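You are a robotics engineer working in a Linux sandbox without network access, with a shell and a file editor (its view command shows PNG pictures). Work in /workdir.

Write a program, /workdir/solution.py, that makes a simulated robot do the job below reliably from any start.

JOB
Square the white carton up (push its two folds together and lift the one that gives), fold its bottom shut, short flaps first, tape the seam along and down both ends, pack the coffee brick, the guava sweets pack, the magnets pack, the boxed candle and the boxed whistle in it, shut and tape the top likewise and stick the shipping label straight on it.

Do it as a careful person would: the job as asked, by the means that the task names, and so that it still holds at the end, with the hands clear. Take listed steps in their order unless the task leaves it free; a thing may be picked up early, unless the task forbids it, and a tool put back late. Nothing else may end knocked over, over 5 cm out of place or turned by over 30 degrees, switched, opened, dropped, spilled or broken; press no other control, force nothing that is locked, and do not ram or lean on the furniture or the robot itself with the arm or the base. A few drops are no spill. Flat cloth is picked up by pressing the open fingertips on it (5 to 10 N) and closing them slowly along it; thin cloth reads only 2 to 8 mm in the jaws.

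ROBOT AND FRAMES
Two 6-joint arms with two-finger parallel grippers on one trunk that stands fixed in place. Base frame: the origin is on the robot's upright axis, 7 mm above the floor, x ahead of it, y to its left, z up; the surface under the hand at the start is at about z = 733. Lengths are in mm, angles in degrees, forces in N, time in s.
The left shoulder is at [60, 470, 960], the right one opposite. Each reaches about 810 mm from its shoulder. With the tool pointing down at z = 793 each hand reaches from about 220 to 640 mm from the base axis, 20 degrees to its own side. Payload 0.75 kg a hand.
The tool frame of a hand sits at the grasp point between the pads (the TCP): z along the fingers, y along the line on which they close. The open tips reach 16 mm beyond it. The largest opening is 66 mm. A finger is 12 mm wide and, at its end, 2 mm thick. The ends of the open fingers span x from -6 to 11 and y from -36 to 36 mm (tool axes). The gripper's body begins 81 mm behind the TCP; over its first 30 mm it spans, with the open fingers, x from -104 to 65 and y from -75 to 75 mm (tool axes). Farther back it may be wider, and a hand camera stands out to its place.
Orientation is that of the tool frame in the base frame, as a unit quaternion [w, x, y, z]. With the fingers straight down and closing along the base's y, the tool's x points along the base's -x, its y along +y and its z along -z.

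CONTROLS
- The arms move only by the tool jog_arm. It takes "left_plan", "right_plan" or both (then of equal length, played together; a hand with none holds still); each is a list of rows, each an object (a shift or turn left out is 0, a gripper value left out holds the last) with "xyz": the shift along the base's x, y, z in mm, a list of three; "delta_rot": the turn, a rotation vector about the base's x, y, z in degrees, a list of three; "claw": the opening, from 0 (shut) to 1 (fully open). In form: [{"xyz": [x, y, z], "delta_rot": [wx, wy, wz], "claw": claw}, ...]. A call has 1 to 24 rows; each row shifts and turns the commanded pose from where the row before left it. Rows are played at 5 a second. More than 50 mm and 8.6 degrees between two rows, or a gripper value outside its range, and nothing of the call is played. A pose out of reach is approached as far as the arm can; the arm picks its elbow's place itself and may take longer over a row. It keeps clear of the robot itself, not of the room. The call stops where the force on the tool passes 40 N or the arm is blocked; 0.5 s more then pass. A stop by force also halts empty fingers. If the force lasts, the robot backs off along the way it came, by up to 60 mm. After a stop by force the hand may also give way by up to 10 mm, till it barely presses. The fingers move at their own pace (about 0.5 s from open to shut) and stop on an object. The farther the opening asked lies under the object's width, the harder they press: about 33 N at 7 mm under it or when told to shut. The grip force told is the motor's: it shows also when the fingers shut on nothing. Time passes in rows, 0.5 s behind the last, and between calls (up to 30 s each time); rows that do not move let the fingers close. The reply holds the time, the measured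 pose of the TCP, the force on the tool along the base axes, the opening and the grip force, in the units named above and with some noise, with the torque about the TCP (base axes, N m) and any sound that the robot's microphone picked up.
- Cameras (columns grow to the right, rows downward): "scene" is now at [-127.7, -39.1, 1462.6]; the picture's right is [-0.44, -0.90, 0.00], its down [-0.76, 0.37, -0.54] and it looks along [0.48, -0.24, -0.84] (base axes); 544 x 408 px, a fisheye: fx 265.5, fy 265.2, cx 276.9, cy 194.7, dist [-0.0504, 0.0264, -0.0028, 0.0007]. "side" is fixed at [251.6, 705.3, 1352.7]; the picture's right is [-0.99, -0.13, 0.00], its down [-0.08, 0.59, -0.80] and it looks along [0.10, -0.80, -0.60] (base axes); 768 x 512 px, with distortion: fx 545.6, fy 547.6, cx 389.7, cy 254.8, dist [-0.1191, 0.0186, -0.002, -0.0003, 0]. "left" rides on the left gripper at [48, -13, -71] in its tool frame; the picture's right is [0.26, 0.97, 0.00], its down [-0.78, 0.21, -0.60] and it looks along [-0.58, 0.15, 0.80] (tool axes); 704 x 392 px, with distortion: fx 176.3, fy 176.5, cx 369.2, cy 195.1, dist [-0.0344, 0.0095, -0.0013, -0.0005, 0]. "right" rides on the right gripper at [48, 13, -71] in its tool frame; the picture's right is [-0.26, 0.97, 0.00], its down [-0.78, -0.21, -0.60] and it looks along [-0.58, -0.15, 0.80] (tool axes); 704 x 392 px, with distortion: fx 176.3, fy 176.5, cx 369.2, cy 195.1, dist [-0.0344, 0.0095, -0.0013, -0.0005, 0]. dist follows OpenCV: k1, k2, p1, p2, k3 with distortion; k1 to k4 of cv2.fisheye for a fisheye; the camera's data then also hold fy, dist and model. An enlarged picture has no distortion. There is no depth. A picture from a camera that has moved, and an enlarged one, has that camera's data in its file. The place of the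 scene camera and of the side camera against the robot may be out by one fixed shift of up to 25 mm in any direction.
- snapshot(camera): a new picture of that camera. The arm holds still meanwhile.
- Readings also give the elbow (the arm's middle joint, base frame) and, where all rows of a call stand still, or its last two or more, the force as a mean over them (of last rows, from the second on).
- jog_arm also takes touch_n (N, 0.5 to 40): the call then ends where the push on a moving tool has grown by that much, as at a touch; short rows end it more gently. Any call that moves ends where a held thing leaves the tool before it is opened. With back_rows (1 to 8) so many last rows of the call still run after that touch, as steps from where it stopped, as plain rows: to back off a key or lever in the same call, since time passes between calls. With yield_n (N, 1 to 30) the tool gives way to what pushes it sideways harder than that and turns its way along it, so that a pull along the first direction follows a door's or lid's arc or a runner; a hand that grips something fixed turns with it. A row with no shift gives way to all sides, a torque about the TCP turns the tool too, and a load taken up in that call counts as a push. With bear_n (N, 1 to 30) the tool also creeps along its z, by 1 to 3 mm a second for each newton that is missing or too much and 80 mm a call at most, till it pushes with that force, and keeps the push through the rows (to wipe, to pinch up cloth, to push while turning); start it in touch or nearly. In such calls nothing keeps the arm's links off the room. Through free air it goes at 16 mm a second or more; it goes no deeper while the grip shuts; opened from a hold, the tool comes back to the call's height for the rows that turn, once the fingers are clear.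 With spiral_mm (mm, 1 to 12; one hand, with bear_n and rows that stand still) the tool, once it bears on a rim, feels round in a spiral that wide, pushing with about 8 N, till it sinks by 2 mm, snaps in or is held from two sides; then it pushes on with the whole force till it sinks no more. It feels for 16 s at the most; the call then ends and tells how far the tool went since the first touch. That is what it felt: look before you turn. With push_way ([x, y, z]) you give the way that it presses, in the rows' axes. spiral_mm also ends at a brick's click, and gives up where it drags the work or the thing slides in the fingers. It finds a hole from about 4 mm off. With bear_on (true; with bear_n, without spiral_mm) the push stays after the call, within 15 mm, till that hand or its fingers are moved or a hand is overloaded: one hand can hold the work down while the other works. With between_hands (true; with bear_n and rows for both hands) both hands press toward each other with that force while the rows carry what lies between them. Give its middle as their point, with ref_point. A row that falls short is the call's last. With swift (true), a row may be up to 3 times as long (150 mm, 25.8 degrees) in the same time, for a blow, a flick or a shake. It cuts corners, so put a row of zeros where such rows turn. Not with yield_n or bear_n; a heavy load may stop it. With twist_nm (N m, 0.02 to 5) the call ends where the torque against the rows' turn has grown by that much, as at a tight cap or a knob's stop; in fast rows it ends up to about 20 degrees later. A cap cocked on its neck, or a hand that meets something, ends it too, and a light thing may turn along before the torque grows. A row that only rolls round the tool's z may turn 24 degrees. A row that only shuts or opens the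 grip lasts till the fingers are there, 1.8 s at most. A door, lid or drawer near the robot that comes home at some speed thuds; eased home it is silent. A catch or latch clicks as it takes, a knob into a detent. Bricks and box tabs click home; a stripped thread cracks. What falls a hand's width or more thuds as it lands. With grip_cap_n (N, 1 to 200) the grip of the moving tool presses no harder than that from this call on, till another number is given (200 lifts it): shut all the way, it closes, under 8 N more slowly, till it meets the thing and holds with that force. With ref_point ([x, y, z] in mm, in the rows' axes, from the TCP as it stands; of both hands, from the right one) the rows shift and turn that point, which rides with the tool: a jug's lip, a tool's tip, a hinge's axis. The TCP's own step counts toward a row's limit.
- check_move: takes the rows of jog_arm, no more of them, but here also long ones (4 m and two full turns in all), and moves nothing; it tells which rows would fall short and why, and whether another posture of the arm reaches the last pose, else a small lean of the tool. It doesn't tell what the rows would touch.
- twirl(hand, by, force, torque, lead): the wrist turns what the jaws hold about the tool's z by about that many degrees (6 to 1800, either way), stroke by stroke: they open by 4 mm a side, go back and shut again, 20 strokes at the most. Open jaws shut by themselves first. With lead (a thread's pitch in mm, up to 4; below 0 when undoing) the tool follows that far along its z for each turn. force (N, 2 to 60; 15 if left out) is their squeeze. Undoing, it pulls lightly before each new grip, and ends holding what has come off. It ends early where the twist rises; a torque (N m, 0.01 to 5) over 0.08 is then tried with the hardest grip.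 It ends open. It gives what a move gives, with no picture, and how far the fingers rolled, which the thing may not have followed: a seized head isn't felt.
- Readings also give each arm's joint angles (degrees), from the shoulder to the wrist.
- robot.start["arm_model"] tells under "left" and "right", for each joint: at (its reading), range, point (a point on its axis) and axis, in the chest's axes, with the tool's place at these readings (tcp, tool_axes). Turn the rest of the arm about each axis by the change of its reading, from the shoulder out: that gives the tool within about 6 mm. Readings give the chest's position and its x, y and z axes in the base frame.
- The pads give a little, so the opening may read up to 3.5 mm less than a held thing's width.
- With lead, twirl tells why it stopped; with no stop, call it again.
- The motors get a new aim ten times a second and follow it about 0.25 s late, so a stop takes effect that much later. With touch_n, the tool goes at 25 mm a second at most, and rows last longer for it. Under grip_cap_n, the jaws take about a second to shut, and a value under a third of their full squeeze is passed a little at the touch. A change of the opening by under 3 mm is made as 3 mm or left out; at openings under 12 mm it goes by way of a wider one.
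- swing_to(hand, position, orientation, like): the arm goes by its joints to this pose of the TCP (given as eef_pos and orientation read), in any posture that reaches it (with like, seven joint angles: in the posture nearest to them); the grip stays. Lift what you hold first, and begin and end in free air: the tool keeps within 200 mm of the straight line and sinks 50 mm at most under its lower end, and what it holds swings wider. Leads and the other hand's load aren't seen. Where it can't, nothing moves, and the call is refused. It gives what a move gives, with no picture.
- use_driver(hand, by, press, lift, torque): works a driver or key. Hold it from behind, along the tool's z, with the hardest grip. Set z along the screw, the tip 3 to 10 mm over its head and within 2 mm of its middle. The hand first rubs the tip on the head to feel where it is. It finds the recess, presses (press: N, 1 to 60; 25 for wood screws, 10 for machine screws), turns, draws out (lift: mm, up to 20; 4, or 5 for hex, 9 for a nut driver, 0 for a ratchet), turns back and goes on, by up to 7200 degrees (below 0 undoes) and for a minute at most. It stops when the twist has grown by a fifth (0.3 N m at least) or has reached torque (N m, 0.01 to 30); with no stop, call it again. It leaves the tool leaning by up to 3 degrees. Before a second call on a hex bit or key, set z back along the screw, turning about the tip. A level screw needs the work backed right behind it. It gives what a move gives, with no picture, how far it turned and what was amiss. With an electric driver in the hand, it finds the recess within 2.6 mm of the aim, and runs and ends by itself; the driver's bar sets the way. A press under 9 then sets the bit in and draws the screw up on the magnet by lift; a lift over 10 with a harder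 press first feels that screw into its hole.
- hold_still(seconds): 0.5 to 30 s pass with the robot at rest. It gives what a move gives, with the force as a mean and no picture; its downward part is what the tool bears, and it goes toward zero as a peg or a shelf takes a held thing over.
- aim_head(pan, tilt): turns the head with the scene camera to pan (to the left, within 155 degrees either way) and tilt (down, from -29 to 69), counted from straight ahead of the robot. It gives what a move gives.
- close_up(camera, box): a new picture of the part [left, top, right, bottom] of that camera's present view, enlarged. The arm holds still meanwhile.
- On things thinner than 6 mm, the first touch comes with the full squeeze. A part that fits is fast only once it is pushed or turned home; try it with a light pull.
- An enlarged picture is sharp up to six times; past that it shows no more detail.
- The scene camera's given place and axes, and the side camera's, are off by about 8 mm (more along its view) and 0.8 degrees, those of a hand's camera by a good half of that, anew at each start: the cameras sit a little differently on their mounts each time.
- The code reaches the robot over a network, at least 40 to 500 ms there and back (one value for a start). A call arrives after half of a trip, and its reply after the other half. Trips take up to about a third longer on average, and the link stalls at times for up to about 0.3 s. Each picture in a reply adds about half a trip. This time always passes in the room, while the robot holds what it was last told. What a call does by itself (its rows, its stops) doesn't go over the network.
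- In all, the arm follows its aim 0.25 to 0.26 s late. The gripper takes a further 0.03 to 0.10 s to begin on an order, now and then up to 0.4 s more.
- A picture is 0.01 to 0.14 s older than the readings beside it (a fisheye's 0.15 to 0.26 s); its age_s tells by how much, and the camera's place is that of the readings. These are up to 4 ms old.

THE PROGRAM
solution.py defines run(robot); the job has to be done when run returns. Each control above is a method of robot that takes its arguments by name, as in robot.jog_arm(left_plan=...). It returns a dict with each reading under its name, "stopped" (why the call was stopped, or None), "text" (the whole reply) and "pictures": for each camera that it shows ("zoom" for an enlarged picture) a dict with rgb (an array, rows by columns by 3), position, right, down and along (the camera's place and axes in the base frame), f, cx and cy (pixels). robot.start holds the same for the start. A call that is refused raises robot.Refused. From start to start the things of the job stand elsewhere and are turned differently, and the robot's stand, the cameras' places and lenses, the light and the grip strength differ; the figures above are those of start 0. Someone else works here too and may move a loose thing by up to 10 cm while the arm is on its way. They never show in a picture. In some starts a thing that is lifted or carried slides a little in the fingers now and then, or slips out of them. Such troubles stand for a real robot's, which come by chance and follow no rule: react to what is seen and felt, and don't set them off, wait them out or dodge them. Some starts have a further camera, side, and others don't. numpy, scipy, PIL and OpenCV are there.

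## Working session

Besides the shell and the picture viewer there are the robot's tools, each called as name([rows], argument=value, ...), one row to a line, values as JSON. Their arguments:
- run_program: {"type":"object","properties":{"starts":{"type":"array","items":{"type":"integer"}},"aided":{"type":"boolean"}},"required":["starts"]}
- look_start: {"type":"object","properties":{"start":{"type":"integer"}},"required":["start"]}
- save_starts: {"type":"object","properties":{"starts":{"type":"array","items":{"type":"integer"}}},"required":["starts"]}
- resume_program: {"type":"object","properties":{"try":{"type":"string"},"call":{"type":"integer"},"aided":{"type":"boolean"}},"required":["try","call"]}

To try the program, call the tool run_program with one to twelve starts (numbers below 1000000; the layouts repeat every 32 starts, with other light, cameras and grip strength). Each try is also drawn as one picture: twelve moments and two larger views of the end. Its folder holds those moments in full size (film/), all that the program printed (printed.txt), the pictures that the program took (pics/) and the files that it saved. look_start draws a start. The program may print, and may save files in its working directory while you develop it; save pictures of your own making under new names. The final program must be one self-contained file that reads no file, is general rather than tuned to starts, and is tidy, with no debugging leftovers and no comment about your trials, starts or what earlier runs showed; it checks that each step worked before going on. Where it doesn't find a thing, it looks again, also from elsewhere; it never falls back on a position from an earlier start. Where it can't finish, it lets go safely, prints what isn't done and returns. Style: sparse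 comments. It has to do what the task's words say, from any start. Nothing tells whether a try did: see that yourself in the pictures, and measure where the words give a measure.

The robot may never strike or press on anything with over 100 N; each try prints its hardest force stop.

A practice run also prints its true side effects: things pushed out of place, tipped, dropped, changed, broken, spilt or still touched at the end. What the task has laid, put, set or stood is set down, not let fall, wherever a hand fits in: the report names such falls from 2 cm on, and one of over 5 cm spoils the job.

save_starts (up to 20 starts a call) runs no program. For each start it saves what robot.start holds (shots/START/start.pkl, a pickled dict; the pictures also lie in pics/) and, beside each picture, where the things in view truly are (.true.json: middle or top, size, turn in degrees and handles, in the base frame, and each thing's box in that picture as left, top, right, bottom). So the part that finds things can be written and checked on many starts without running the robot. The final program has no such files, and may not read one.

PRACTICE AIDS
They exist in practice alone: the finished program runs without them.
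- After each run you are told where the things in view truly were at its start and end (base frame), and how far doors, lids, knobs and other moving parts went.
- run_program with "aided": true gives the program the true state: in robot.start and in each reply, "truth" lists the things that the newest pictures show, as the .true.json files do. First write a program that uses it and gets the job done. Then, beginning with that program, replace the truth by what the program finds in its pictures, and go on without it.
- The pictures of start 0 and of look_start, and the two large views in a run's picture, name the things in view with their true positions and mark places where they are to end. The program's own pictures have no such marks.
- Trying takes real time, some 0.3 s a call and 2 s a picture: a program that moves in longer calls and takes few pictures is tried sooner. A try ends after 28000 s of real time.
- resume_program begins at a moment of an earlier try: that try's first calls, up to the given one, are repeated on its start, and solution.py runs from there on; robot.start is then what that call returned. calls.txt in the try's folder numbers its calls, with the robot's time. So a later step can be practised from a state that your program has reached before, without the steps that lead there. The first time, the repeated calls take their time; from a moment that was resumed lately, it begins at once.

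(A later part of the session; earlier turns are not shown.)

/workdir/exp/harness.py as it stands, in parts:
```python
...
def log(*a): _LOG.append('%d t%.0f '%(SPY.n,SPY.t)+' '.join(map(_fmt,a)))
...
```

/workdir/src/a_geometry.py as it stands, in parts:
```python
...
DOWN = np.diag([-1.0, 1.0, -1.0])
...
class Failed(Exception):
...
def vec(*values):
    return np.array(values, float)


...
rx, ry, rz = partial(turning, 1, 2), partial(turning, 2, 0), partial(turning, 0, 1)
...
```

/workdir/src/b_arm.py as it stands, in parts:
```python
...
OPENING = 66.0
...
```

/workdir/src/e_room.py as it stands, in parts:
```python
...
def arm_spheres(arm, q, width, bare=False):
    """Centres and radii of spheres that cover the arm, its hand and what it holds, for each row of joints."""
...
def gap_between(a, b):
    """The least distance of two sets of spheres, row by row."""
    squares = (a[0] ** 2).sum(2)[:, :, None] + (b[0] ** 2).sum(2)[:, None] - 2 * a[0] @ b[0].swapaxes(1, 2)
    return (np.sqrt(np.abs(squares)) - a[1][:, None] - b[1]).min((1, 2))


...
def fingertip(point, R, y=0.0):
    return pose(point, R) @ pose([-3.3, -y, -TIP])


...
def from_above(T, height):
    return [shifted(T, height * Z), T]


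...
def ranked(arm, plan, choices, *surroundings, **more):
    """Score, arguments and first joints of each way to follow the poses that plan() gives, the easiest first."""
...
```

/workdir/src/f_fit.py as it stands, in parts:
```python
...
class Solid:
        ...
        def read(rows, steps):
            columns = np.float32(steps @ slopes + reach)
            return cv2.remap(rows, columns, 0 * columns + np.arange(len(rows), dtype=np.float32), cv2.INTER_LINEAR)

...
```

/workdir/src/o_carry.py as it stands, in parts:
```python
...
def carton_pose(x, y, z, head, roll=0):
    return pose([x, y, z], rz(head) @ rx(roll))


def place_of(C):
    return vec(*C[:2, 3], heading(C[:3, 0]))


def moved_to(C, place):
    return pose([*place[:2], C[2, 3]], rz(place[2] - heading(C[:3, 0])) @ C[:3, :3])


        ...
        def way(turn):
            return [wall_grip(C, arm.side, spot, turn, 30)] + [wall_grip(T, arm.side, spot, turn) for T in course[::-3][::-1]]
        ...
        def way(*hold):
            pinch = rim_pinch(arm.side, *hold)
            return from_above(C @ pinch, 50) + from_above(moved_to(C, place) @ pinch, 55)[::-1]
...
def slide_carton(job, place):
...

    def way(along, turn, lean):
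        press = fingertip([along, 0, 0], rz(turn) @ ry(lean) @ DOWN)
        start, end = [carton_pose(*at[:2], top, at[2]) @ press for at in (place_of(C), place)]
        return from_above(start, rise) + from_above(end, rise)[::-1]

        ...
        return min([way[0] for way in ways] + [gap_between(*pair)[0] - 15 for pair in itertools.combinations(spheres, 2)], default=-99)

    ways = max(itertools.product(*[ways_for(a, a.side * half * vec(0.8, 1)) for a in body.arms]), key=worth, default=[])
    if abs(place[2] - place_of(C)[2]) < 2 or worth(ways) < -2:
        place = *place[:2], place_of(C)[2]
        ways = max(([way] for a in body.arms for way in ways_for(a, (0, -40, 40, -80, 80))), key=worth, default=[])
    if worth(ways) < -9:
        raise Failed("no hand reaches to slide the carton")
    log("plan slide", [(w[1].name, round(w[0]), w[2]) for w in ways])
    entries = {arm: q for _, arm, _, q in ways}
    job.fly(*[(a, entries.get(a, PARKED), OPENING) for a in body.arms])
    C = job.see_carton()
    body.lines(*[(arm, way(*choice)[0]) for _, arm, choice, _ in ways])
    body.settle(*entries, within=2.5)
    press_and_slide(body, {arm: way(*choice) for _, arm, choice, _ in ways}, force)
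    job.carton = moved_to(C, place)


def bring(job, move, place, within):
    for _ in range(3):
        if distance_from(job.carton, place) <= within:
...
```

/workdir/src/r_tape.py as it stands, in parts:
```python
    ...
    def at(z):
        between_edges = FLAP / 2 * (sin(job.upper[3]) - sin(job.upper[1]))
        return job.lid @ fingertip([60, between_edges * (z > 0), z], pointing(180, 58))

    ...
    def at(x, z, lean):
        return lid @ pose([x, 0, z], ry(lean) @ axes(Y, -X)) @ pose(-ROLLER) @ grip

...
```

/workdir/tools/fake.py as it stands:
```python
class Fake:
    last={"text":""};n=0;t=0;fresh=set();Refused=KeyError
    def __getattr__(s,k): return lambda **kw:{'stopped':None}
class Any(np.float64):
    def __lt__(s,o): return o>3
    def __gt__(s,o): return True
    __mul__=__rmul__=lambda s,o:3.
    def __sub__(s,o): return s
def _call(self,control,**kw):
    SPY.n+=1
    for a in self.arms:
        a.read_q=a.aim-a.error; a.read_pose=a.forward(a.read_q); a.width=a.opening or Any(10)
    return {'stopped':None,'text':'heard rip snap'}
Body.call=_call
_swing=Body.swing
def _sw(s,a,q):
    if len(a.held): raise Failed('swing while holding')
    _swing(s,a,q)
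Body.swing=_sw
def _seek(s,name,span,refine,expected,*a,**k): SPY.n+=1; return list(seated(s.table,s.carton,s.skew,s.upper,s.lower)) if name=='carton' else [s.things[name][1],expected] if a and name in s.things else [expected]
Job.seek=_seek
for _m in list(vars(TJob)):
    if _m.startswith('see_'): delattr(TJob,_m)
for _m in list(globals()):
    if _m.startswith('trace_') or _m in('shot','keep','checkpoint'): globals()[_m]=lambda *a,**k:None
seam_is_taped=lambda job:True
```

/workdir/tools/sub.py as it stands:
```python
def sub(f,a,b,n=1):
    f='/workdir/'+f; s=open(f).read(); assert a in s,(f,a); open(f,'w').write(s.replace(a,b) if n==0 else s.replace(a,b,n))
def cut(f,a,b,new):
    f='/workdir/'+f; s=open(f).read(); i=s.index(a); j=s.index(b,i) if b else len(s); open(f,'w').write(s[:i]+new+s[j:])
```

```bash
cd /workdir && cat src/r_tape.py src/s_pack.py
```

```text
# ---------------------------------------------------------------- taping

GUN_BOXES = [((-88, -17, 24), (128, 24, 48)), ((66, 0, 29), (176, 128, 58))]
GUN_SPHERES = np.array([(x, -17, 29, 20) for x in range(-140, -20, 22)]
                       + [(36 + 28 * cos(a), 8 + 28 * sin(a), 29, 33) for a in range(0, 360, 60)]
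                       + [(141, -52, 15, 16), (141, -52, 43, 16), (110, -40, 29, 32)])
ROLLER = vec(141, -52, 29)
ROLLER_RADIUS = 12.0
DEEP_WIDTH = 19.5  # the fingers are hollow behind their pads


def handle_grip(x, z, slant=0):
    """The tool in the gun's frame (x to the roller, z up from its side plate)."""
    return pose([x, -17, z], ry(-slant) @ rx(180)) @ pose([-3.5, 0, -6.6])


TIP_GRIP, SAGGED_GRIP, DEEP_GRIP = handle_grip(-46, 17), handle_grip(-50, 16, 47), handle_grip(-58, -10)
END_GRIP = fingertip([-120, -17, 36], np.eye(3))


def hold_gun(arm, *grips):
    arm.held = np.vstack([Arm.held] + [np.c_[apply(inv(grip), GUN_SPHERES[:, :3]), GUN_SPHERES[:, 3]] for grip in grips])
    arm.load = (4, apply(inv(grips[0]), [20, -5, 25])) if grips else None


def way_to_handle(job, grip, height):
    """Joints high over a grip, and the poses from there down: ahead of the platform, as the gun needs it, and straight."""
    edge = apply(job.platform[0], job.platform[1] / 2)
    ahead = max(0, edge[0] + 135 - grip[0, 3])

    def way(lean):
        stations = (1.7, ahead, height), (1.2, ahead, 60), (1, ahead, 0), (1, 0, 0), (1.2, 0, 60)
        return [shifted(grip @ pose(R=rx(lean * k)), vec(x, 0, z)) for k, x, z in stations]

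    (lean,), q = easiest(job.body.right, way, [(12, -12, 18, -18)], [], 50, enough=4)
    return q, *way(lean)


def pick_gun(job):
    body, right = job.body, job.body.right
    left_at = job.gun
    job.gun_home = job.see_gun(anywhere=True) @ inv(left_at) @ job.gun_home
    right.bends = (-1,)
    job.fly((right, way_to_handle(job, job.gun @ TIP_GRIP, 230)[0], 50))
    _, high, low, clear, grip, over = way_to_handle(job, job.see_gun(right) @ TIP_GRIP, 230)
    body.line(right, over)
    body.line(right, shifted(grip, 12 * Z), step=12)
    body.settle(right)
    body.grip(right, 32)
    body.line(right, grip, step=5, learn=False)
    body.grip(right, 0, grip_cap_n=200)
    if not 17 < right.width < 36:
        raise Failed("the tape gun's handle is not in the fingers")
    hold_gun(right, SAGGED_GRIP)
    body.line(right, clear, low, high, step=12)


def pass_gun(job):
    """The fingertips alone let the gun twist, so the left hand holds it while the right takes it deeper."""
    body, (left, right) = job.body, job.body.arms
    gun = pose([290, job.carton[1, 3] + 275, 1110], pointing(97, 0)) @ inv(DEEP_GRIP)
    job.fly((left, [backed(gun @ END_GRIP, 110), gun @ END_GRIP], OPENING), (right, [gun @ TIP_GRIP @ pose(R=ry(-11))], None))
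    body.grip(right, 0, grip_cap_n=13)
    body.grip(right, 0, grip_cap_n=200)
    hold_gun(right, TIP_GRIP)
    body.line(right, gun @ TIP_GRIP)
    body.settle(left, right)
    gun = right.pose @ inv(job.see_held_gun(right, TIP_GRIP, (0, 20, 40)))
    body.line(left, backed(gun @ END_GRIP, 45), gun @ END_GRIP, step=15)
    body.settle(left)
    body.grip(left, 0, grip_cap_n=200)
    if not 17 < left.width < 28:
        raise Failed("the left hand did not get the tape gun")
    hold_gun(left, END_GRIP)
    hold_gun(right)
    body.play(Stroke(left, [left.aim] * 3), Stroke(right, [right.aim] * 3, 55))


def take_gun_deep(job):
    body, (left, right) = job.body, job.body.arms
    for further in (0, 4, 8):
        gun = left.pose @ inv(job.see_held_gun(left, END_GRIP))
        way = [gun @ handle_grip(-67 - further, z) for z in (90, 10, -10)]  # past a post on the gun's side plate
        if norm(offset(right.pose, way[1])) > 60:
            job.fly((right, way, 50))
        body.line(right, *way[1:], step=8, width=42)
        body.settle(right, within=2.5, tries=2)
        body.grip(right, 28)
        body.line(right, gun @ DEEP_GRIP, step=5, learn=False)
        body.grip(right, 0, grip_cap_n=200)
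        log("deep", right.width, ii(right.force))
        if 13 < right.width < DEEP_WIDTH:
            break
        body.grip(right, 42)
    else:
        raise Failed("the right hand did not get the tape gun back")
    hold_gun(left)
    hold_gun(right, DEEP_GRIP)
    body.play(Stroke(left, [left.aim] * 3, OPENING), Stroke(right, [right.aim] * 3))
    body.line(left, backed(left.target, 80))


def press_seam(job):
    """The open left hand comes down astride the seam and holds both long flaps shut."""
    body, left = job.body, job.body.left

    def at(z):
        between_edges = FLAP / 2 * (sin(job.upper[3]) - sin(job.upper[1]))
        return job.lid @ fingertip([60, between_edges * (z > 0), z], pointing(180, 58))

    job.fly((left, [at(95), at(0)], OPENING))
    job.see_carton()
    body.line(left, at(80))
    body.settle(left)
    body.line(left, at(25), step=8, learn=False)
    body.line(left, at(0), step=6, push=pushing(-12 * Z))
    job.upper[:] = 90
    away = (job.places["work"] - place_of(job.carton)) * [1, 1, 0]
    if norm(away) > 25:
        start = left.pose
        body.line(left, shifted(left.target, away), step=6, push=pushing(4 * unit(away) - 12 * Z))
        job.carton = shifted(job.carton, (left.pose - start)[:3, 3])
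    job.see_carton(left, by=fit_flaps)
    if job.upper.min() < 75:
        raise Failed("a flap stands open beside the hand")


def lay_tape(job):
    body, (left, right) = job.body, job.body.arms
    lid, grip, wall = moved_to(job.lid, job.places["work"]), DEEP_GRIP, HALF_LENGTH + BOARD / 2 + ROLLER_RADIUS

    def at(x, z, lean):
        return lid @ pose([x, 0, z], ry(lean) @ axes(Y, -X)) @ pose(-ROLLER) @ grip

    def roll(*places, push=None, step=4):
        push = push and pushing(lid[:3, :3] @ vec(push[0], 0, push[1]), apply(inv(grip), ROLLER))
        heard = body.line(right, *[at(*place) for place in places], step=step, push=push, learn=False)
        trace_gun(job, grip)
        return heard

    def corner(head, pitch, turn, z=0):
        return job.lid @ fingertip([100, -62, z], pointing(head, pitch, turn))

    def sight():
        body.settle(right, tries=3)
        with suppress(Failed):
            return job.see_held_gun(right, grip)
        return grip

    course = [(-wall - 50, 90, -15), (-wall - 15, -48, -20), (-wall, 25, 0), (100, 12, 10), (wall + 6, 16, 50), (wall, -40, 50)]
    job.fly((right, [at(*place) for place in course], None))
    press_seam(job)
    lid = job.lid
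    if right.track(through([right.target] + [at(*place) for place in course])) is None:
        raise Failed("the tape gun does not reach along the seam")
    roll((-wall - 35, 40, -20), (-wall - 25, -48, -20), step=15)
    grip = sight()
    for force in (6, 9, 12):
        roll((-wall - 2, -48, -20))
        if "rip" in roll((-wall + 8, -48, -20), (-wall + 8, -8, -20), push=(force, 0)):
            break
        roll((-wall - 20, -8, -20), (-wall - 20, -48, -20), step=8)
    else:
        raise Failed("the tape does not stick to the carton")
    roll((-wall - 4, 0, -20), (-wall - 2, 28, -10), (-106, 26, 5), step=6)
    grip = sight()
    roll((-106, 12, 5), step=3)
    roll((-106, 12, 5), (-106, 12, 5), (-35, 12, 5), push=(0, -7), step=5)
    body.line(left, shifted(left.target, lid[:3, :3] @ vec(40, 0, 50)))
    sweep = right.track(through([right.target] + [at(*place) for place in course[3:]], 40, 14))
    choice, q = easiest(left, lambda *c: [corner(*c, 30), corner(*c)], [(100, 115, 130, 145), (20, 35), (-40, 0)],
                        job.room("carton"), 0, [arm_spheres(right, q, 20) for q in sweep],
                        carton_boxes(job.carton, job.upper, job.lower))
    job.fly((left, q, 0))
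    body.line(left, corner(*choice), step=6, learn=False)
    body.play(stroke(left, [corner(*choice)] * 2, push=pushing(-12 * Z)))
    roll((100, 12, 10), (120, 12, 20), push=(0, -7), step=7)
    lid = lid @ pose(-5 * Y)  # on this wall the gun twists toward the robot
    roll((120, 22, 20), (wall + 10, 22, 50), (wall + 4, 4, 50), step=6)
    heard, x = "", wall
    while heard.count("rip") < 2 and "snap" not in heard and x > wall - 14:  # no harder than it takes, or the gun twists off the seam
        rips = heard.count("rip")
        heard += roll((x, -12 * rips, 50), (x, -16 - 26 * rips, 50), push=(-4, 0), step=3)
        x -= 3 if heard.count("rip") == rips else 2
    for lean, force in (50, 3), (38, 4), (28, 5), (28, 9), (18, 9):
        if "snap" not in heard:
            heard += roll((x, -42, lean), push=(-force, 0))
    roll((wall + 25, -42, 30), (wall + 25, 70, 10), step=10)
    body.line(left, corner(*choice, 40))


def return_gun(job):
    body, right = job.body, job.body.right
    if body.left.load:
        take_gun_deep(job)
    if not right.load:
        return
    grip = job.gun_home @ DEEP_GRIP
    q, high, low, clear, down, over = way_to_handle(job, shifted(grip, (job.table + TIP + 4 - grip[2, 3]) * Z), 200)
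    hold_gun(right, DEEP_GRIP, handle_grip(-58, -10, 30) if right.width < DEEP_WIDTH else SAGGED_GRIP)
    job.fly((right, q, None))
    body.line(right, low, shifted(clear, 20 * Z), step=9)
    hold_gun(right)
    job.gun = job.gun_home
    body.line(right, clear, down, step=4, learn=False)
    body.play(Stroke(right, [right.aim] * 8, np.r_[np.linspace(16, 28, 5), 36, 44, 44]), learn=False)
    body.line(right, over, high)
    right.bends = Arm.bends
    job.see_gun(anywhere=True)


def face_ends(job):
    def facing(arm, roll, aside):
        return [job.lid @ pose(HALF_LENGTH * arm.side * X, rz(aside)) @ pose([108 * arm.side, 0, 80], pointing(90 + 90 * arm.side, 50, roll))]

    choices = (0, 90, 180, -90), (0, 25, -25)
    job.fly(*[(a, easiest(a, partial(facing, a), choices, job.room(), OPENING)[1], OPENING) for a in job.body.arms])


def seam_is_taped(job):
    """Even where it glares, tape is browner than the board beside it."""
    job.see_carton()
    pictures = [job.look(camera, "tape", apply(job.lid, box_corners([290, 130, 120]))) for camera in ("scene", "left", "right")]
    stretches = [((x, 0, 1), (x + 38, 0, 1)) for x in range(-114, 114, 38)]
    stretches += [((x, 0, z), (x, 0, z - 18)) for x in (-HALF_LENGTH - 4, HALF_LENGTH + 4) for z in (-12, -32)]

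    def contrast(picture, stretch):
        points = apply(job.lid, np.linspace(*stretch, 6)[:, None] + np.outer([-10, 10, -44, 44], Y))
        red, _, blue = np.float32(picture.sample(points)).T
        brown = np.median((red - blue) / (red + blue + 20), 1)
        return (brown[:2].mean() - brown[2:].mean()) * (picture.hidden(points).mean() < 0.3)

    trace_tape(job, pictures, [[contrast(picture, stretch) for stretch in stretches] for picture in pictures])
    return all(max(contrast(picture, stretch) for picture in pictures) > 0.06 for stretch in stretches)
# ---------------------------------------------------------------- packing

SLOTS = {"coffee brick": (57, -37, 0), "guava sweets pack": (-55, -37, 0), "boxed candle": (55, 40, 0),
         "boxed whistle": (-40, 40, 0), "magnets pack": (55, -37, 36)}
GENTLE_GRIP = 12


def thing_grip(size, turn, pitch, along=0, askew=0, lean=0):
    """The tool in a thing's frame. Fingers that come askew or leaning turn the thing as they close."""
    height = TIP * cos(pitch) + 8 * abs(sin(pitch)) + max(size[2] - 20, 7, 33 * abs(sin(lean)) + 2)
    return pose([along * size[0], 0, height - size[2] / 2], rz(turn + askew) @ rx(lean) @ ry(pitch) @ DOWN)


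def hold_thing(arm, grip, size):
    centres = [(x * (size[0] - size[1]) / 2, 0, 0) for x in (-1, 0, 1)]
    arm.held = np.c_[apply(inv(grip), centres), [norm(size[1:]) / 2] * 3]


def slot_pose(name, size, turn, lean):
    """A thing in the carton's frame, tipped toward the middle on its inner edge so that the hand fits in."""
    row = np.sign(SLOTS[name][1])
    edge = SLOTS[name] + vec(0, -row * size[1] / 2, 1.5 * BOARD - HALF_HEIGHT + 1)
    return pose(edge, rx(row * lean)) @ pose(size * [0, row, 1] / 2, rz(turn))


def ways_to_grip(job, arm, place, size, boxes, *choices):
    return ranked(arm, lambda *c: from_above(place @ thing_grip(size, *c), 70), choices, boxes, OPENING, touching=job.furniture()[:1])


def ways_to_lift(job, thing, arms, boxes):
    """Lists of (arm, grip, joints over the thing), from plain grips to those for a thing at the end of the reach."""
    place, size = thing
    turns = range(0, 360, 90 if size[0] < OPENING - 5 else 180)

    def fits(arm, hold):
        q = arm.postures(place @ thing_grip(size, *hold))[0]
        return not any(hold[3:]) or gaps(*arm_spheres(arm, q, OPENING), [(place, size)]).min() > 0

    def cost(score, hold):
        return np.abs(hold[1:]) @ [1 / 15, 15, 1 / 6, 1 / 4] - min(score, 8)

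    for choices in (((0, 180), range(-60, 61, 15), (0, -0.2, 0.2), [0], [0]),
                    (turns, range(-60, 61, 15), (0, -0.2, 0.2), (0, -12, 12, -24, 24), (0, -9, 9, -17, 17, -22, 22))):
        ways = []
        for arm in arms:
            found = ways_to_grip(job, arm, place, size, boxes, *choices)
            found = sorted((w for w in found if w[0] > -3 and fits(arm, w[1])), key=lambda w: cost(*w[:2]))
            ways += [(arm, hold, q) for _, hold, q in found[:4]]
        yield ways


def ways_into_carton(job, name, C):
    """For each arm and pitch of the grip with which a thing goes into its slot: the score and how it lies there."""
    size, boxes = job.things[name][1], carton_boxes(C)
    walls = [job.platform] + boxes[::3] + boxes[1::3]
    ways = {}
    for arm, pitch in itertools.product(job.body.arms, range(-30, 31, 10)):
        def way(*lie):
            return from_above(C @ slot_pose(name, size, *lie) @ thing_grip(size, 0, pitch), 200 - SLOTS[name][2])
        found = ranked(arm, way, [(0, 180), (16, 19)], walls, size[1] + 8)
        if found and found[0][0] > -9:
            ways[arm, pitch] = found[0]
    return ways


def packing_plan(job, name, place, ways, boxes):
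    """Score, arm, grip, joints over the thing and lie in the slot, for a thing that lies at this place."""
    plans = [(min(score - 6, fit) + 0.2 * fit, arm, grip, q, ((lie[0] + grip[0]) % 360, lie[1]))
             for (arm, pitch), (fit, lie, there) in ways.items()
             for score, grip, q in ways_to_grip(job, arm, place, job.things[name][1], boxes, (0, 180), [pitch])
             if score > 0 and q[4] * there[4] > 0]
    return max(plans, key=lambda plan: plan[0], default=None)


def pick(job, name, arm, hold, q):
    body = job.body
    job.park(body.other(arm))
    job.fly((arm, q, OPENING))
    place, size = job.see_thing(name, arm)
    grip = thing_grip(size, *hold)
    body.line(arm, shifted(place @ grip, size[2] * Z), step=15)
    body.settle(arm)
    body.line(arm, place @ grip, step=8)
    body.settle(arm, within=6, tries=2)
    body.grip(arm, 0, grip_cap_n=GENTLE_GRIP)
    log("picked", name, arm.width, err(arm))
    if not -9 < arm.width - size[0 if hold[0] % 180 else 1] < 4 + 10 * any(hold[3:]):
        raise Failed(f"the {name} is not in the fingers")
    grip = thing_grip(size, *hold[:3])
    hold_thing(arm, grip, size)
    job.carried = name, arm, grip
    body.line(arm, shifted(arm.target, 70 * Z), step=15)
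    return grip


def put(job, name, arm, grip, place, height):
    body, size = job.body, job.things[name][1]
    job.fly((arm, from_above(place @ grip, height), None), without=[name])
    body.settle(arm, within=2.5)
    grip = job.see_held(name, arm, grip)
    body.line(arm, *from_above(shifted(place @ grip, 25 * Z), height - 25), step=15)
    body.line(arm, place @ grip, step=5, learn=False)
    body.grip(arm, arm.width + 9)
    arm.held, job.carried = Arm.held, None
    job.things[name] = place, size
    body.line(arm, shifted(place @ grip, height * Z), step=15)
    trace_thing(job, name, place, arm)


def free_spots(job, name, xs, ys, z, keep_free):
    """Poses for a thing outside these boxes, with room for fingers beside it and beside the others; the handiest first."""
    size = job.things[name][1]
    solid = job.room("carton", name)[2:]
    keep_free = keep_free + [(T, s + [0, 44, 0]) for other, (T, s) in job.things.items() if other != name]
    grid = list(itertools.product(np.linspace(-0.5, 0.5, 5), np.linspace(-0.5, 0.5, 5), [0]))
    poses = np.array([pose([x, y, z + size[2] / 2], rz(turn)) for x, y, turn in itertools.product(xs, ys, range(-90, 90, 15))])

    def spread(extent):
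        return (extent * grid) @ poses[:, :3, :3].swapaxes(1, 2) + poses[:, None, :3, 3]

    foot, fingers = spread(size + 12), spread(vec(40, size[1] + 50, 0))
    room = np.min([gaps(foot, 0, solid + keep_free), gaps(fingers, 0, solid), job.inland(foot) - 6], (0, 2))
    outward = poses[:, :3, 3] - job.body.left.shoulder
    scores = np.minimum(room, 12) - np.abs(wrap(heading(poses[:, :3, 0].T) - heading(outward.T), 180)) / 30 - norm(outward[:, :2] - [270, -50], axis=1) / 25
    return [poses[k] for k in np.argsort(-scores) if room[k] > 0]


def drag_thing(job, name):
    """Slides a thing that the fingers cannot get around to where they can."""
    place, size = job.things[name]
    boxes = job.room(name)[1:]

    def way(by, turn, pitch, lean):
        press = fingertip(apply(place, size * Z / 2), rz(heading(by) + turn) @ rx(lean) @ ry(pitch) @ DOWN)
        return from_above(press, 45) + from_above(shifted(press, by), 45)[::-1]

    shifts = [rz(head) @ X * length for length in (50, 80) for head in range(0, 360, 30)]
    for by in sorted(shifts, key=lambda by: norm(place[:2, 3] + by[:2] - [380, place[1, 3]])):
        if min(distance_between((shifted(place, by * k), size), boxes) for k in (0.5, 1)) > 5:
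            for arm in job.body.arms:
                ways = ranked(arm, way, [[by], (0, 180), (0, -10, 10), (0, -5, 5)], boxes, 30)
                if ways and ways[0][0] > -3 and any(ways_to_lift(job, (shifted(place, by), size), [arm], boxes)):
                    log("plan drag", name[:9], arm.name, ways[0][:2])
                    job.park(job.body.other(arm))
                    job.fly((arm, ways[0][2], 30))
                    place, size = job.see_thing(name, arm)
                    job.body.settle(arm)
                    press_and_slide(job.body, {arm: way(*ways[0][1])}, 6)
                    job.things[name] = shifted(place, by), size
                    job.see_thing(name, arm, anywhere=True)
                    return True
    return False


def move_aside(job, name, C, ways, keep_free):
    """Sets a thing down outside these boxes: where it can be packed from, or else where the left hand gets it."""
    place, size = job.things[name]
    boxes = job.room(name)[1:]
    if not any(ways_to_lift(job, (place, size), job.body.arms, boxes)):
        return drag_thing(job, name)

    def nearer(T):
        return np.diff(norm([T[:3, 3], place[:3, 3]] - job.body.left.shoulder, axis=1)) > 40

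    later = job.room("carton", name)[1:] + carton_boxes(C)
    carton = [(T, s + 20) for T, s in carton_boxes(job.carton, job.upper, job.lower, job.skew)]
    on_table = free_spots(job, name, range(250, 620, 15), range(-200, 560, 15), job.table, keep_free + carton)
    ready = (T for T in on_table[::len(on_table) // 150 + 1] if packing_plan(job, name, T, ways, later))
    handy = [T for T in on_table[:60:5] if nearer(T) or distance_between((place, size), keep_free + carton) < 0]
    between_hands = partial(free_spots, job, name, range(250, 400, 30), range(-75, 91, 30))
    relays = between_hands(job.table, carton)
    if job.skew > 75:
        relays += [T for T in between_hands(job.table + 12, []) if job.on_flat_carton(T, 45)]
    spots = [*itertools.islice(ready, 12), *handy, *filter(nearer, relays[::len(relays) // 25 + 1])]
    goals = [T @ pose(R=rz(turn)) for T in spots for turn in (0, 180)]
    for lifts in ways_to_lift(job, (place, size), job.body.arms, boxes):
        for T, (arm, hold, q) in itertools.product(goals, lifts):
            if any(score > 0 and q[4] * there[4] > 0 for score, _, there in ways_to_grip(job, arm, T, size, boxes, *[[c] for c in hold[:3]])):
                log("plan aside", name[:9], arm.name, hold, ii(place[:2, 3]), ii(T[:2, 3]))
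                put(job, name, arm, pick(job, name, arm, hold, q), T, 70)
                job.see_thing(name, arm, anywhere=True)
                return True
    return False


def make_room(job):
    """Moves the things that lie in the way of the work, or that could not be got at later."""
    C, W = [carton_pose(x, y, job.table + UPRIGHT, head) for x, y, head in (job.places["packing"], job.places["work"])]
    area = squaring_area(job, job.places["squaring"])
    area += [patch(job, job.places["work"], 300, 230), patch(job, job.places["packing"], 310, 290, (0, -10))]
    ways = {name: ways_into_carton(job, name, C) for name in SLOTS}

    def misplaced(name):
        thing, others = job.things[name], job.room("carton", name)[1:]
        return distance_between(thing, area) < 0 or not (
            any(ways_to_lift(job, thing, [job.body.left], others + carton_boxes(C)))
            or packing_plan(job, name, thing[0], ways_into_carton(job, name, W), others + carton_boxes(W)))

    for _ in range(12):
        names = sorted(SLOTS, key=lambda name: norm(job.things[name][0][:3, 3] - job.carton[:3, 3]))
        if not any(misplaced(name) and move_aside(job, name, C, ways[name], area) for name in names):
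            break
    log("plan left", [n for n in SLOTS if misplaced(n)])


def pack_one(job):
    """Packs the next thing that a hand can take to its slot, or else moves one to where it can."""
    names = [name for name in SLOTS if name in job.things and (not SLOTS[name][2] or "coffee brick" in job.packed)]
    ways = {name: ways_into_carton(job, name, job.carton) for name in names}
    for name in names:
        place, size = job.things[name]
        plan = packing_plan(job, name, place, ways[name], job.room(name)[1:])
        if plan:
            score, arm, hold, q, lie = plan
            log("plan", name[:9], arm.name[0], hold, round(score))
            grip = pick(job, name, arm, hold, q)
            put(job, name, arm, grip, job.see_carton() @ slot_pose(name, size, *lie), 200 - SLOTS[name][2])
            job.packed[name] = job.things.pop(name)
            return True
    return any(move_aside(job, name, job.carton, ways[name], []) for name in names)
```

```bash
cd /workdir && cat src/p_flaps.py src/c_camera.py; cat exp/full.py; cat tools/s.sh tools/d.sh tools/final.py tools/vis.py tools/sub.py
```

```text
# ---------------------------------------------------------------- folding the upper flaps

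CREASED = 39


def on_flap(k, fold, place, end=1):
    """A point in the carton's frame, given as (off the flap's outer face, along its hinge, from its hinge)."""
    return apply(hinge(k, end) @ pose(R=ry(-fold)), vec(*place) + BOARD / 2 * X)


def short_flap_push(side, lean, fold, off=0):
    point = on_flap(1 - side, fold, (off, -22 * side, np.interp(fold, [90, 110], [68, 76])))
    return fingertip(point, ry(side * lean) @ rx(-20) @ rz(-90) @ DOWN, 33 * side)


def left_flap_pull(fold, off=0):
    return fingertip(on_flap(0, fold, (off, -38, np.interp(fold, [40, 90], [70, 60]))), ry(-30) @ rx(-8) @ rz(-90) @ DOWN, 33)


def long_flap_pinch(side, fold, back=0, beyond=0):
    """The left hand takes the near long flap by its left edge, the right hand the far one by its right edge."""
    crease = pose([0, side * HALF_WIDTH, HALF_HEIGHT], rx(side * fold))
    return backed(crease @ fingertip([side * 88, 0, 60 + beyond], pointing(90 + 90 * side, 10)), back)


def near_flap_push(fold, off=0):
    return fingertip(on_flap(1, fold, (off, -60, 53)), pointing(180, 58), -33)


def crease_short_flaps(job):
    """Both at once, so that the carton stays where it is."""
    body = job.body

    def way(arm, lean):
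        folds = np.linspace(job.upper[1 - arm.side], 90, 16)
        before = short_flap_push(arm.side, lean, folds[0], 15)
        pushes = [short_flap_push(arm.side, lean, fold) for fold in folds]
        return [job.carton @ T for T in from_above(before, 45) + pushes + [shifted(pushes[-1], 100 * Z)]]

    ways = {a: easiest(a, partial(way, a), [(28, 36)], job.room("carton"), OPENING) for a in body.arms}
    job.fly(*[(a, q, OPENING) for a, (_, q) in ways.items()])
    job.see_carton()
    body.play(*[stroke(a, through([a.target, *way(a, *choice)], 14)) for a, (choice, _) in ways.items()])
    job.upper[::2] = 47
    job.see_carton()


def fold_flaps(job):
    """Folds the short flaps, then the long ones, and leaves them creased."""
    body, (left, right) = job.body, job.body.arms
    near, far, right_flap_push = partial(long_flap_pinch, 1), partial(long_flap_pinch, -1), partial(short_flap_push, -1, 10)

    def sweep(arm, way, start, end, push=None):
        folds = np.linspace(start, end, int(abs(end - start) / 5.5) + 2)
        body.play(stroke(arm, [frames[arm] @ way(a) for a in folds], push=push), learn=False)

    def line(arm, *poses, step=12):
        body.line(arm, *[frames[arm] @ T for T in poses], step=step)

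    def fly(*goals):
        job.fly(*[(arm, [job.carton @ T for T in poses], width) for arm, poses, width in goals])
        job.see_carton()
        frames.update({arm: job.carton for arm, _, _ in goals})

    def pinch(arm, T):
        line(arm, T)
        body.grip(arm, 0, grip_cap_n=200)
        if not 1 < arm.width < 9:
            raise Failed(f"the {arm.name} hand missed its flap")

    if job.upper[0] < 32:
        crease_short_flaps(job)
    first, frames = np.maximum(job.upper - [15, 0, 15, 0], 0), {}
    to_near = left, [near(first[1], 70), near(first[1]), near(35), near(70)], 50
    to_short = right, [shifted(right_flap_push(first[2], 15), 45 * Z), right_flap_push(90), left_flap_pull(first[0], 14), left_flap_pull(95)], OPENING
    fly(to_near, *[to_short] * int(first[1] < 25))
    pinch(left, near(first[1]))
    if first[1] < 25:
        line(right, right_flap_push(first[2], 15))
        sweep(right, right_flap_push, first[2], 122)
        line(right, shifted(right_flap_push(122), 140 * Z), *from_above(left_flap_pull(first[0], 14), 30), step=25)
        sweep(right, left_flap_pull, first[0], 102)
        job.upper[::2] = 95
        job.see_carton(by=fit_flaps)
        if job.upper[::2].min() < 55:
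            raise Failed("a short flap stands open")
        sweep(left, near, first[1], 36)
        line(right, shifted(left_flap_pull(95), vec(-20, -5, 60)), shifted(left_flap_pull(95), vec(-70, -10, 135)), step=25)
    sweep(left, near, max(first[1], 36), 70)
    job.upper[:3] = 89, 68, 89
    fly((right, [far(first[3], 20, 45), far(first[3]), far(35), far(70)], 50))
    pinch(right, far(first[3]))
    sweep(right, far, first[3], 70)
    sweep(left, near, 70, 45)
    body.grip(left, 20)
    line(left, near(45, 70))
    job.upper[1::2] = 35, 69
    fly((left, [near_flap_push(30, 25), near_flap_push(30), near_flap_push(60), near_flap_push(90)], OPENING))
    line(left, near_flap_push(30, 5))
    sweep(left, near_flap_push, 30, 68)
    body.grip(right, 14)
    line(right, far(70, 70))
    sweep(left, near_flap_push, 68, 90, pushing(-12 * Z))
    trace_flaps(job, "shut")
    line(left, shifted(near_flap_push(90), 100 * Z), step=15)
    job.upper[1::2] = 48
    job.see_carton(left, right, by=fit_flaps)
    if job.upper.min() < CREASED:
        raise Failed("the long flaps spring open too far")
# ---------------------------------------------------------------- pictures


class Picture:
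    def __init__(self, data):
        self.data = data
        self.rgb = np.ascontiguousarray(data["rgb"], np.uint8)
        self.focal = vec(data["f"], data.get("fy", data["f"]))
        self.centre = vec(data["cx"], data["cy"])
        self.dist = data.get("dist")
        R = np.stack([data["right"], data["down"], data["along"]], 1)
        self.pose = self.read_pose = pose(data["position"], rot(rotvec(R)))
        self.read_q = None
        self.balanced = self.spheres = None
        self.boxes = []

    def copy(self):
        return Picture(self.data)

    @property
    def eye(self):
        return self.pose[:3, 3]

    def project(self, points, T=None):
        c = apply(inv(self.pose if T is None else T), points)
        depth = np.maximum(c[..., 2], 1e-3)
        x, y, k = c[..., 0] / depth, c[..., 1] / depth, self.dist
        r2 = x * x + y * y
        if k is not None and self.data.get("model") == "fisheye":
            r = np.sqrt(r2) + 1e-12
            t = np.arctan(r)
            scale = t * np.polyval([k[3], k[2], k[1], k[0], 1], t * t) / r
            x, y = x * scale, y * scale
        elif k is not None:
            r2 = np.minimum(r2, 9)
            scale = np.polyval([k[4], k[1], k[0], 1], r2)
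            skew = 2 * (k[2] * np.clip(y, -3, 3) + k[3] * np.clip(x, -3, 3))
            x, y = x * (scale + skew) + k[3] * r2, y * (scale + skew) + k[2] * r2
        return np.stack([x, y], -1) * self.focal + self.centre

    def on_level(self, uv, z, T=None):
        """Where the rays through pixels of an enlarged picture meet a level plane."""
        T = self.pose if T is None else T
        xy = (np.asarray(uv, float) - self.centre) / self.focal
        rays = np.concatenate([xy, np.ones_like(xy[..., :1])], -1) @ T[:3, :3].T
        return T[:3, 3] + rays * ((z - T[2, 3]) / rays[..., 2:])

    def hidden(self, points):
        """Which points lie behind the robot or another thing."""
        rays = points.reshape(-1, 3) - self.eye
        length = norm(rays, axis=1)[:, None]
        centres, radii = self.spheres[0] - self.eye, self.spheres[1]
        distance = norm(centres, axis=1)
        along = np.float32(rays / length) @ np.float32(centres.T)
        hidden = ((along > np.sqrt(np.abs(distance**2 - radii**2))) & (along + radii / 2 < length) & (distance > radii + 12)).any(1)
        for T, size in self.boxes:
            hidden |= block(size, "", piece=9999).hit(T, self.eye, rays)[0] < 0.995
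        return hidden.reshape(points.shape[:-1])

    def sample(self, points, image=None):
        uv = np.clip(self.project(points), -1e4, 1e4).astype(np.float32)
        return cv2.remap(self.rgb if image is None else image, uv[..., 0], uv[..., 1], cv2.INTER_CUBIC)


class Plan:
    """A grid on a level plane, for views from straight above."""

    def __init__(self, z, low=(100, -750), high=(860, 620), cell=1.5):
        self.z, self.low, self.cell = z, vec(*low), cell
        rows, columns = np.indices(np.int32((vec(*high) - low) / cell))
        self.points = self.point(rows, columns)

    def point(self, row, column):
        return np.stack([self.low[0] + row * self.cell, self.low[1] + column * self.cell, 0.0 * row + self.z], -1)


def blur(image, sigma):
    return cv2.GaussianBlur(image, (0, 0), sigma)


def hsv(rgb):
    return np.moveaxis(cv2.cvtColor(rgb, cv2.COLOR_RGB2HSV).astype(float), -1, 0)
CK='survey room square stand fold1 tape1 flip pack fold2 tape2 label tidy'.split()
def main(robot,st):
    if st is None:
        b=Body(robot); job=TJob(b,calibrate(b)); k=-1
    else: b,job,k=st
    for k in range(k+1,STOP):
        try: attempt(job,list(STEPS.values())[k],TRIES)
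        except Failed: give_up(job); raise
        if not k: gauge(job); log('plan',job.places)
        checkpoint(CK[k],(b,job,k))
#!/bin/bash
# summary of runs: last checkpoint + troubles
for d in /workdir/runs/$1*; do echo "== $(basename $d) $(grep CHECKPOINT $d/log.txt | tail -${2:-2} | awk '{printf "%s:%s ",$4,$1}')"; grep -E "TROUBLE|GAVE UP [^F]|FAILED|thud" $d/log.txt | grep -vE "${X:-^$}" | sed -E 's/^([0-9]+) t[0-9]+/\1/; s/TROUBLE //; s/a move was stopped: //; s/; the commanded pose is now the measured one//; s/\(the readings are from after the stop\)//; s/([a-z_>]+):[0-9]+>/\1>/g' | cut -c1-${W:-190} | head -${N:-7}; done
#!/bin/bash
cd /workdir; python3 tools/build.py "$@" && python3 tools/dry.py $V | awk '{$1=$1};1' | tr '\n' ';' | sed 's/min|q4|/m/g; s/\. / /g; s/[0-9]* t0 //g; s/np.float64//g; s/\(\.[0-9]\)[0-9]*/\1/g'
# strips the dev calls and writes the final solution.py
import glob,re
src='\n\n'.join(open(f).read() for f in sorted(glob.glob('/workdir/src/*.py')))
src=re.sub(r'^ +(log|keep|shot|trace_\w+)\(.*\n','',src,flags=re.M)
compile(src,'solution.py','exec'); open('/workdir/solution.py','w').write(src); print(src.count('\n'),'lines')
exec(open('/workdir/tools/load.py').read())
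def woodof(ps):
    v=np.concatenate([p.rgb.reshape(-1,1,3) for p in ps]); h,s,l=hsv(v); return np.median(v[(h>=10)&(h<=20)&(s>70)&(s<170)&(l>60)],0)
AL,AR=arms()
def prep(p,wood,ql=PARKED,qr=PARKED,wl=66,wr=66,boxes=()):
    p.balanced=np.float32(p.rgb*WOOD/wood); a,b=arm_spheres(AL,ql,wl),arm_spheres(AR,qr,wr); p.spheres=(np.r_[a[0][0],b[0][0]],np.r_[a[1],b[1]]); p.boxes=[PLATFORM,*boxes]; return p
def sheet(ims,n,name='m',k=1):
    ims=[cv2.resize(i,None,fx=k,fy=k,interpolation=cv2.INTER_AREA) for i in ims]
    h,w=max(i.shape[0] for i in ims),max(i.shape[1] for i in ims); ims=[cv2.copyMakeBorder(i,0,h-i.shape[0],0,w-i.shape[1],0) for i in ims]; ims+=[ims[0]*0]*(-len(ims)%n)
    cv2.imwrite(f'/workdir/view/{name}.png',np.vstack([np.hstack(ims[i:i+n]) for i in range(0,len(ims),n)]))
def again(pat,ims=None,**more):
    """repeats the kept see_* calls with the present code"""
    global SPY
    class S: n=t=0
    for f in sorted(glob.glob('/workdir/runs/'+pat)):
        SPY=S(); (before,looks),SPY.T=loads(open(f,'rb').read()); SPY.fresh=set(SPY.T); SPY.T.setdefault('right wall',{'now':90}); job,m,a,k=loads(before); k.pop('flaps',0) and k.update(by=fit_flaps); k.update(more); _RATIO.clear(); _OV.clear()
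        def look(c,*_,**__):
            if not looks: raise Failed('no more pictures')
            c,p=looks.pop(0); p.balanced=np.float32(p.rgb*job.body.balance[c]); return p
        job.look=look; job.park=lambda *a:None
        try: v=versus(job,m,a,getattr(Job,m)(job,*a,**k))
        except (Failed,ValueError) as e: v=(str(e)[:30],)
        print(f[14:-4].replace('/kp_',' ').replace('start',''),*_RATIO,*v)
        if ims is not None: ims+=_OV
def sub(f,a,b,n=1):
    f='/workdir/'+f; s=open(f).read(); assert a in s,(f,a); open(f,'w').write(s.replace(a,b) if n==0 else s.replace(a,b,n))
def cut(f,a,b,new):
    f='/workdir/'+f; s=open(f).read(); i=s.index(a); j=s.index(b,i) if b else len(s); open(f,'w').write(s[:i]+new+s[j:])
```

```bash
cd /workdir && cat > /tmp/e.py <<'EOF'
exec(open('/workdir/tools/sub.py').read())
cut('src/o_carry.py','    def way(along, turn, lean):\n        press','    log("plan slide"','''    def way(goal, along, turn, lean):
        press = fingertip([along, 0, 0], rz(turn) @ ry(lean) @ DOWN)
        start, end = [carton_pose(*at[:2], top, at[2]) @ press for at in (place_of(C), goal)]
        return from_above(start, rise) + from_above(end, rise)[::-1]

    def ways_for(arm, goal, spots):
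        return [(score - abs(choice[1] - spots[0]) / 15, arm, choice, q)
                for score, choice, q in ranked(arm, way, ([goal], spots, turns, (-10, 10)), boxes, OPENING)]

    def worth(ways):
        spheres = [arm_spheres(arm, q, OPENING) for _, arm, _, q in ways]
        return min([way[0] for way in ways] + [gap_between(*pair)[0] - 15 for pair in itertools.combinations(spheres, 2)], default=-99)

    def turning_to(x, y, _):
        return itertools.product(*[ways_for(a, (x, y, place[2]), a.side * half * vec(0.8, 1)) for a in body.arms])

    def shifting_to(x, y, _):
        return ([way] for a in body.arms for way in ways_for(a, (x, y, here[2]), (0, -40, 40, -80, 80)))

    def plans():
        if abs(place[2] - here[2]) > 2:
            yield turning_to(*place)
        if abs(place[2] - here[2]) > 5 and not flat:
            yield turning_to(*here)
            yield shifting_to(*job.places["packing"])
        yield shifting_to(*place)

    here = place_of(C)
    ways = next((ways for ways in (max(plan, key=worth, default=[]) for plan in plans()) if worth(ways) > -16 + 7 * len(ways)), None)
    if not ways:
        raise Failed("no hand reaches to slide the carton")
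''')
sub('src/o_carry.py','''    job.carton = moved_to(C, place)


def bring(job, move, place, within):
    for _ in range(3):''','''    job.carton = moved_to(C, ways[0][2][0])


def bring(job, move, place, within):
    for _ in range(4):''')
EOF
python3 /tmp/e.py; sed -n '/^def slide_carton/,$p' src/o_carry.py | head -12; cat tools/load.py; cat tools/dry.py | head -70; ls /tmp/*.py | tail -20
```

```text
def slide_carton(job, place):
    """The hands press on the flat or the shut carton and take it along. It takes both to turn it."""
    body, C = job.body, job.carton
    flat, boxes = job.skew > 45, job.room("carton")[1:]
    top = job.table + 10 if flat else C[2, 3] + (LYING if lying(C) else UPRIGHT)
    force, half, turns, rise = (12, 170, range(0, 360, 45), 45) if flat else (10 + 6 * job.lower.any(), 100, (0, 180), 85)

    def way(goal, along, turn, lean):
        press = fingertip([along, 0, 0], rz(turn) @ ry(lean) @ DOWN)
        start, end = [carton_pose(*at[:2], top, at[2]) @ press for at in (place_of(C), goal)]
        return from_above(start, rise) + from_above(end, rise)[::-1]

import glob,pickle,sys,json,time
sys.path.insert(0,'/workdir/tools')
from truth import *
from mont import mont
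for _f in sorted(glob.glob('/workdir/src/*.py')): exec(compile(open(_f).read(),_f,'exec'))
np.set_printoptions(precision=2,suppress=True,linewidth=200)
exec(open('/workdir/exp/harness.py').read()); exec(open('/workdir/exp/lib1.py').read()); SPY=None
np.set_printoptions(precision=2,suppress=True,linewidth=200)
def kept(pat): return [loads(open(f,'rb').read()) for f in sorted(glob.glob('/workdir/runs/'+pat))]
def ortho(p,F,xr,yr,z,res=4,grid=10):
    xs=np.arange(xr[0],xr[1],1/res); ys=np.arange(yr[1],yr[0],-1/res)
    P=np.stack([*np.meshgrid(xs,ys),np.full((len(ys),len(xs)),z)],-1)
    im=p.sample(apply(F,P))[...,::-1].copy(); ov=im.copy()
    for x in range(xr[0],xr[1],grid):
        cv2.line(ov,(int((x-xr[0])*res),0),(int((x-xr[0])*res),9999),(255,255,0),1)
        if x%(2*grid)==0:
            for i in(im,ov): cv2.putText(i,str(x),(int((x-xr[0])*res),12),0,.4,(255,255,255))
    for y in range(yr[0],yr[1],grid):
        cv2.line(ov,(0,int((yr[1]-y)*res)),(9999,int((yr[1]-y)*res)),(255,255,0),1)
        if y%(2*grid)==0:
            for i in(im,ov): cv2.putText(i,str(y),(0,int((yr[1]-y)*res)),0,.4,(255,255,255))
    return cv2.addWeighted(im,.7,ov,.3,0)
def arms():
    st=start(0); A=Arm('left',st),Arm('right',st)
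    for a in A: a.aim=PARKED
    return A
def draw(sph,boxes,at=(380,0,900),k=.75,size=(520,440),views=((0,90),(0,0),(90,0)),text=''):
    out=[]
    for az,el in views:
        R=rz(az)@ry(el); right,up,dep=-R[:,1],R[:,2],R[:,0]
        im=np.full((size[1],size[0],3),255,np.uint8)
        px=lambda P:np.int32(np.c_[(P-at)@right*k+size[0]/2,-(P-at)@up*k+size[1]/2])
        for (c,r),col in zip(sph,((200,120,60),(60,60,200))):
            c=c.reshape(-1,3); r=np.resize(r,len(c)); g=gaps(c,r,boxes)
            for p,rr,gg in zip(px(c),r,g): cv2.circle(im,tuple(map(int,p)),max(1,int(rr*k)),col if gg>-1 else (255,0,255),1 if gg>-1 else 2)
        for T,s in boxes:
            P=px(apply(T,box_corners(s)))
            for i in range(8):
                for b_ in(1,2,4):
                    if not i&b_: cv2.line(im,tuple(map(int,P[i])),tuple(map(int,P[i|b_])),(0,0,0))
        cv2.putText(im,text,(3,14),0,.5,(0,100,0)); im[-1]=0; im[:,-1]=0; out.append(im)
    return np.hstack(out)
def replay(run,ck):
    global SPY
    class S: T={}; fresh=set(); n=0; t=0
    SPY=S(); st,SPY.T=loads(open(glob.glob(f'/workdir/runs/{ck}')[0],'rb').read()); b=st[0]
    for n,k,r,kw in pickle.load(open(glob.glob(f'/workdir/runs/{run}*/trace.pkl')[0],'rb')):
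        Spy.note(SPY,r); SPY.n=n; SPY.t=r.get('time_s',0)
        if 'left_eef_pos' in r:
            for a in b.arms: a.read(r)
            yield n,k,b,kw
# runs solution.py's main from its checkpoint on a robot that follows perfectly
import sys,traceback
exec(compile(open('/workdir/solution.py').read(),'solution.py','exec'),globals())
exec(open('/workdir/tools/fake.py').read())
SPY=Fake(); state,SPY.T=loads(base64.b64decode(RESUME[0]))
try: main(SPY,state); print('dry ok',SPY.n,'calls',*[l for l in _LOG if '-v' in sys.argv and('easiest' in l or 'plan' in l)],sep='\n ')
except Exception:
    print(''.join(l[:200] for l in traceback.format_exc().splitlines(True)[3:] if l.strip()[:1] not in '~^')); print(*[l for l in _LOG[:-1] if 'easiest' in l or 'plan' in l][-3:],_LOG[-1:],sep='\n'); open('/workdir/solution.py','w').write('def run(robot): print("dry run failed")\nraise SystemExit\n(')
/tmp/a.py
/tmp/b.py
/tmp/c.py
/tmp/e.py
/tmp/g.py
/tmp/p.py
/tmp/s1.py
/tmp/s2.py
/tmp/s3.py
/tmp/t.py
/tmp/u.py
```

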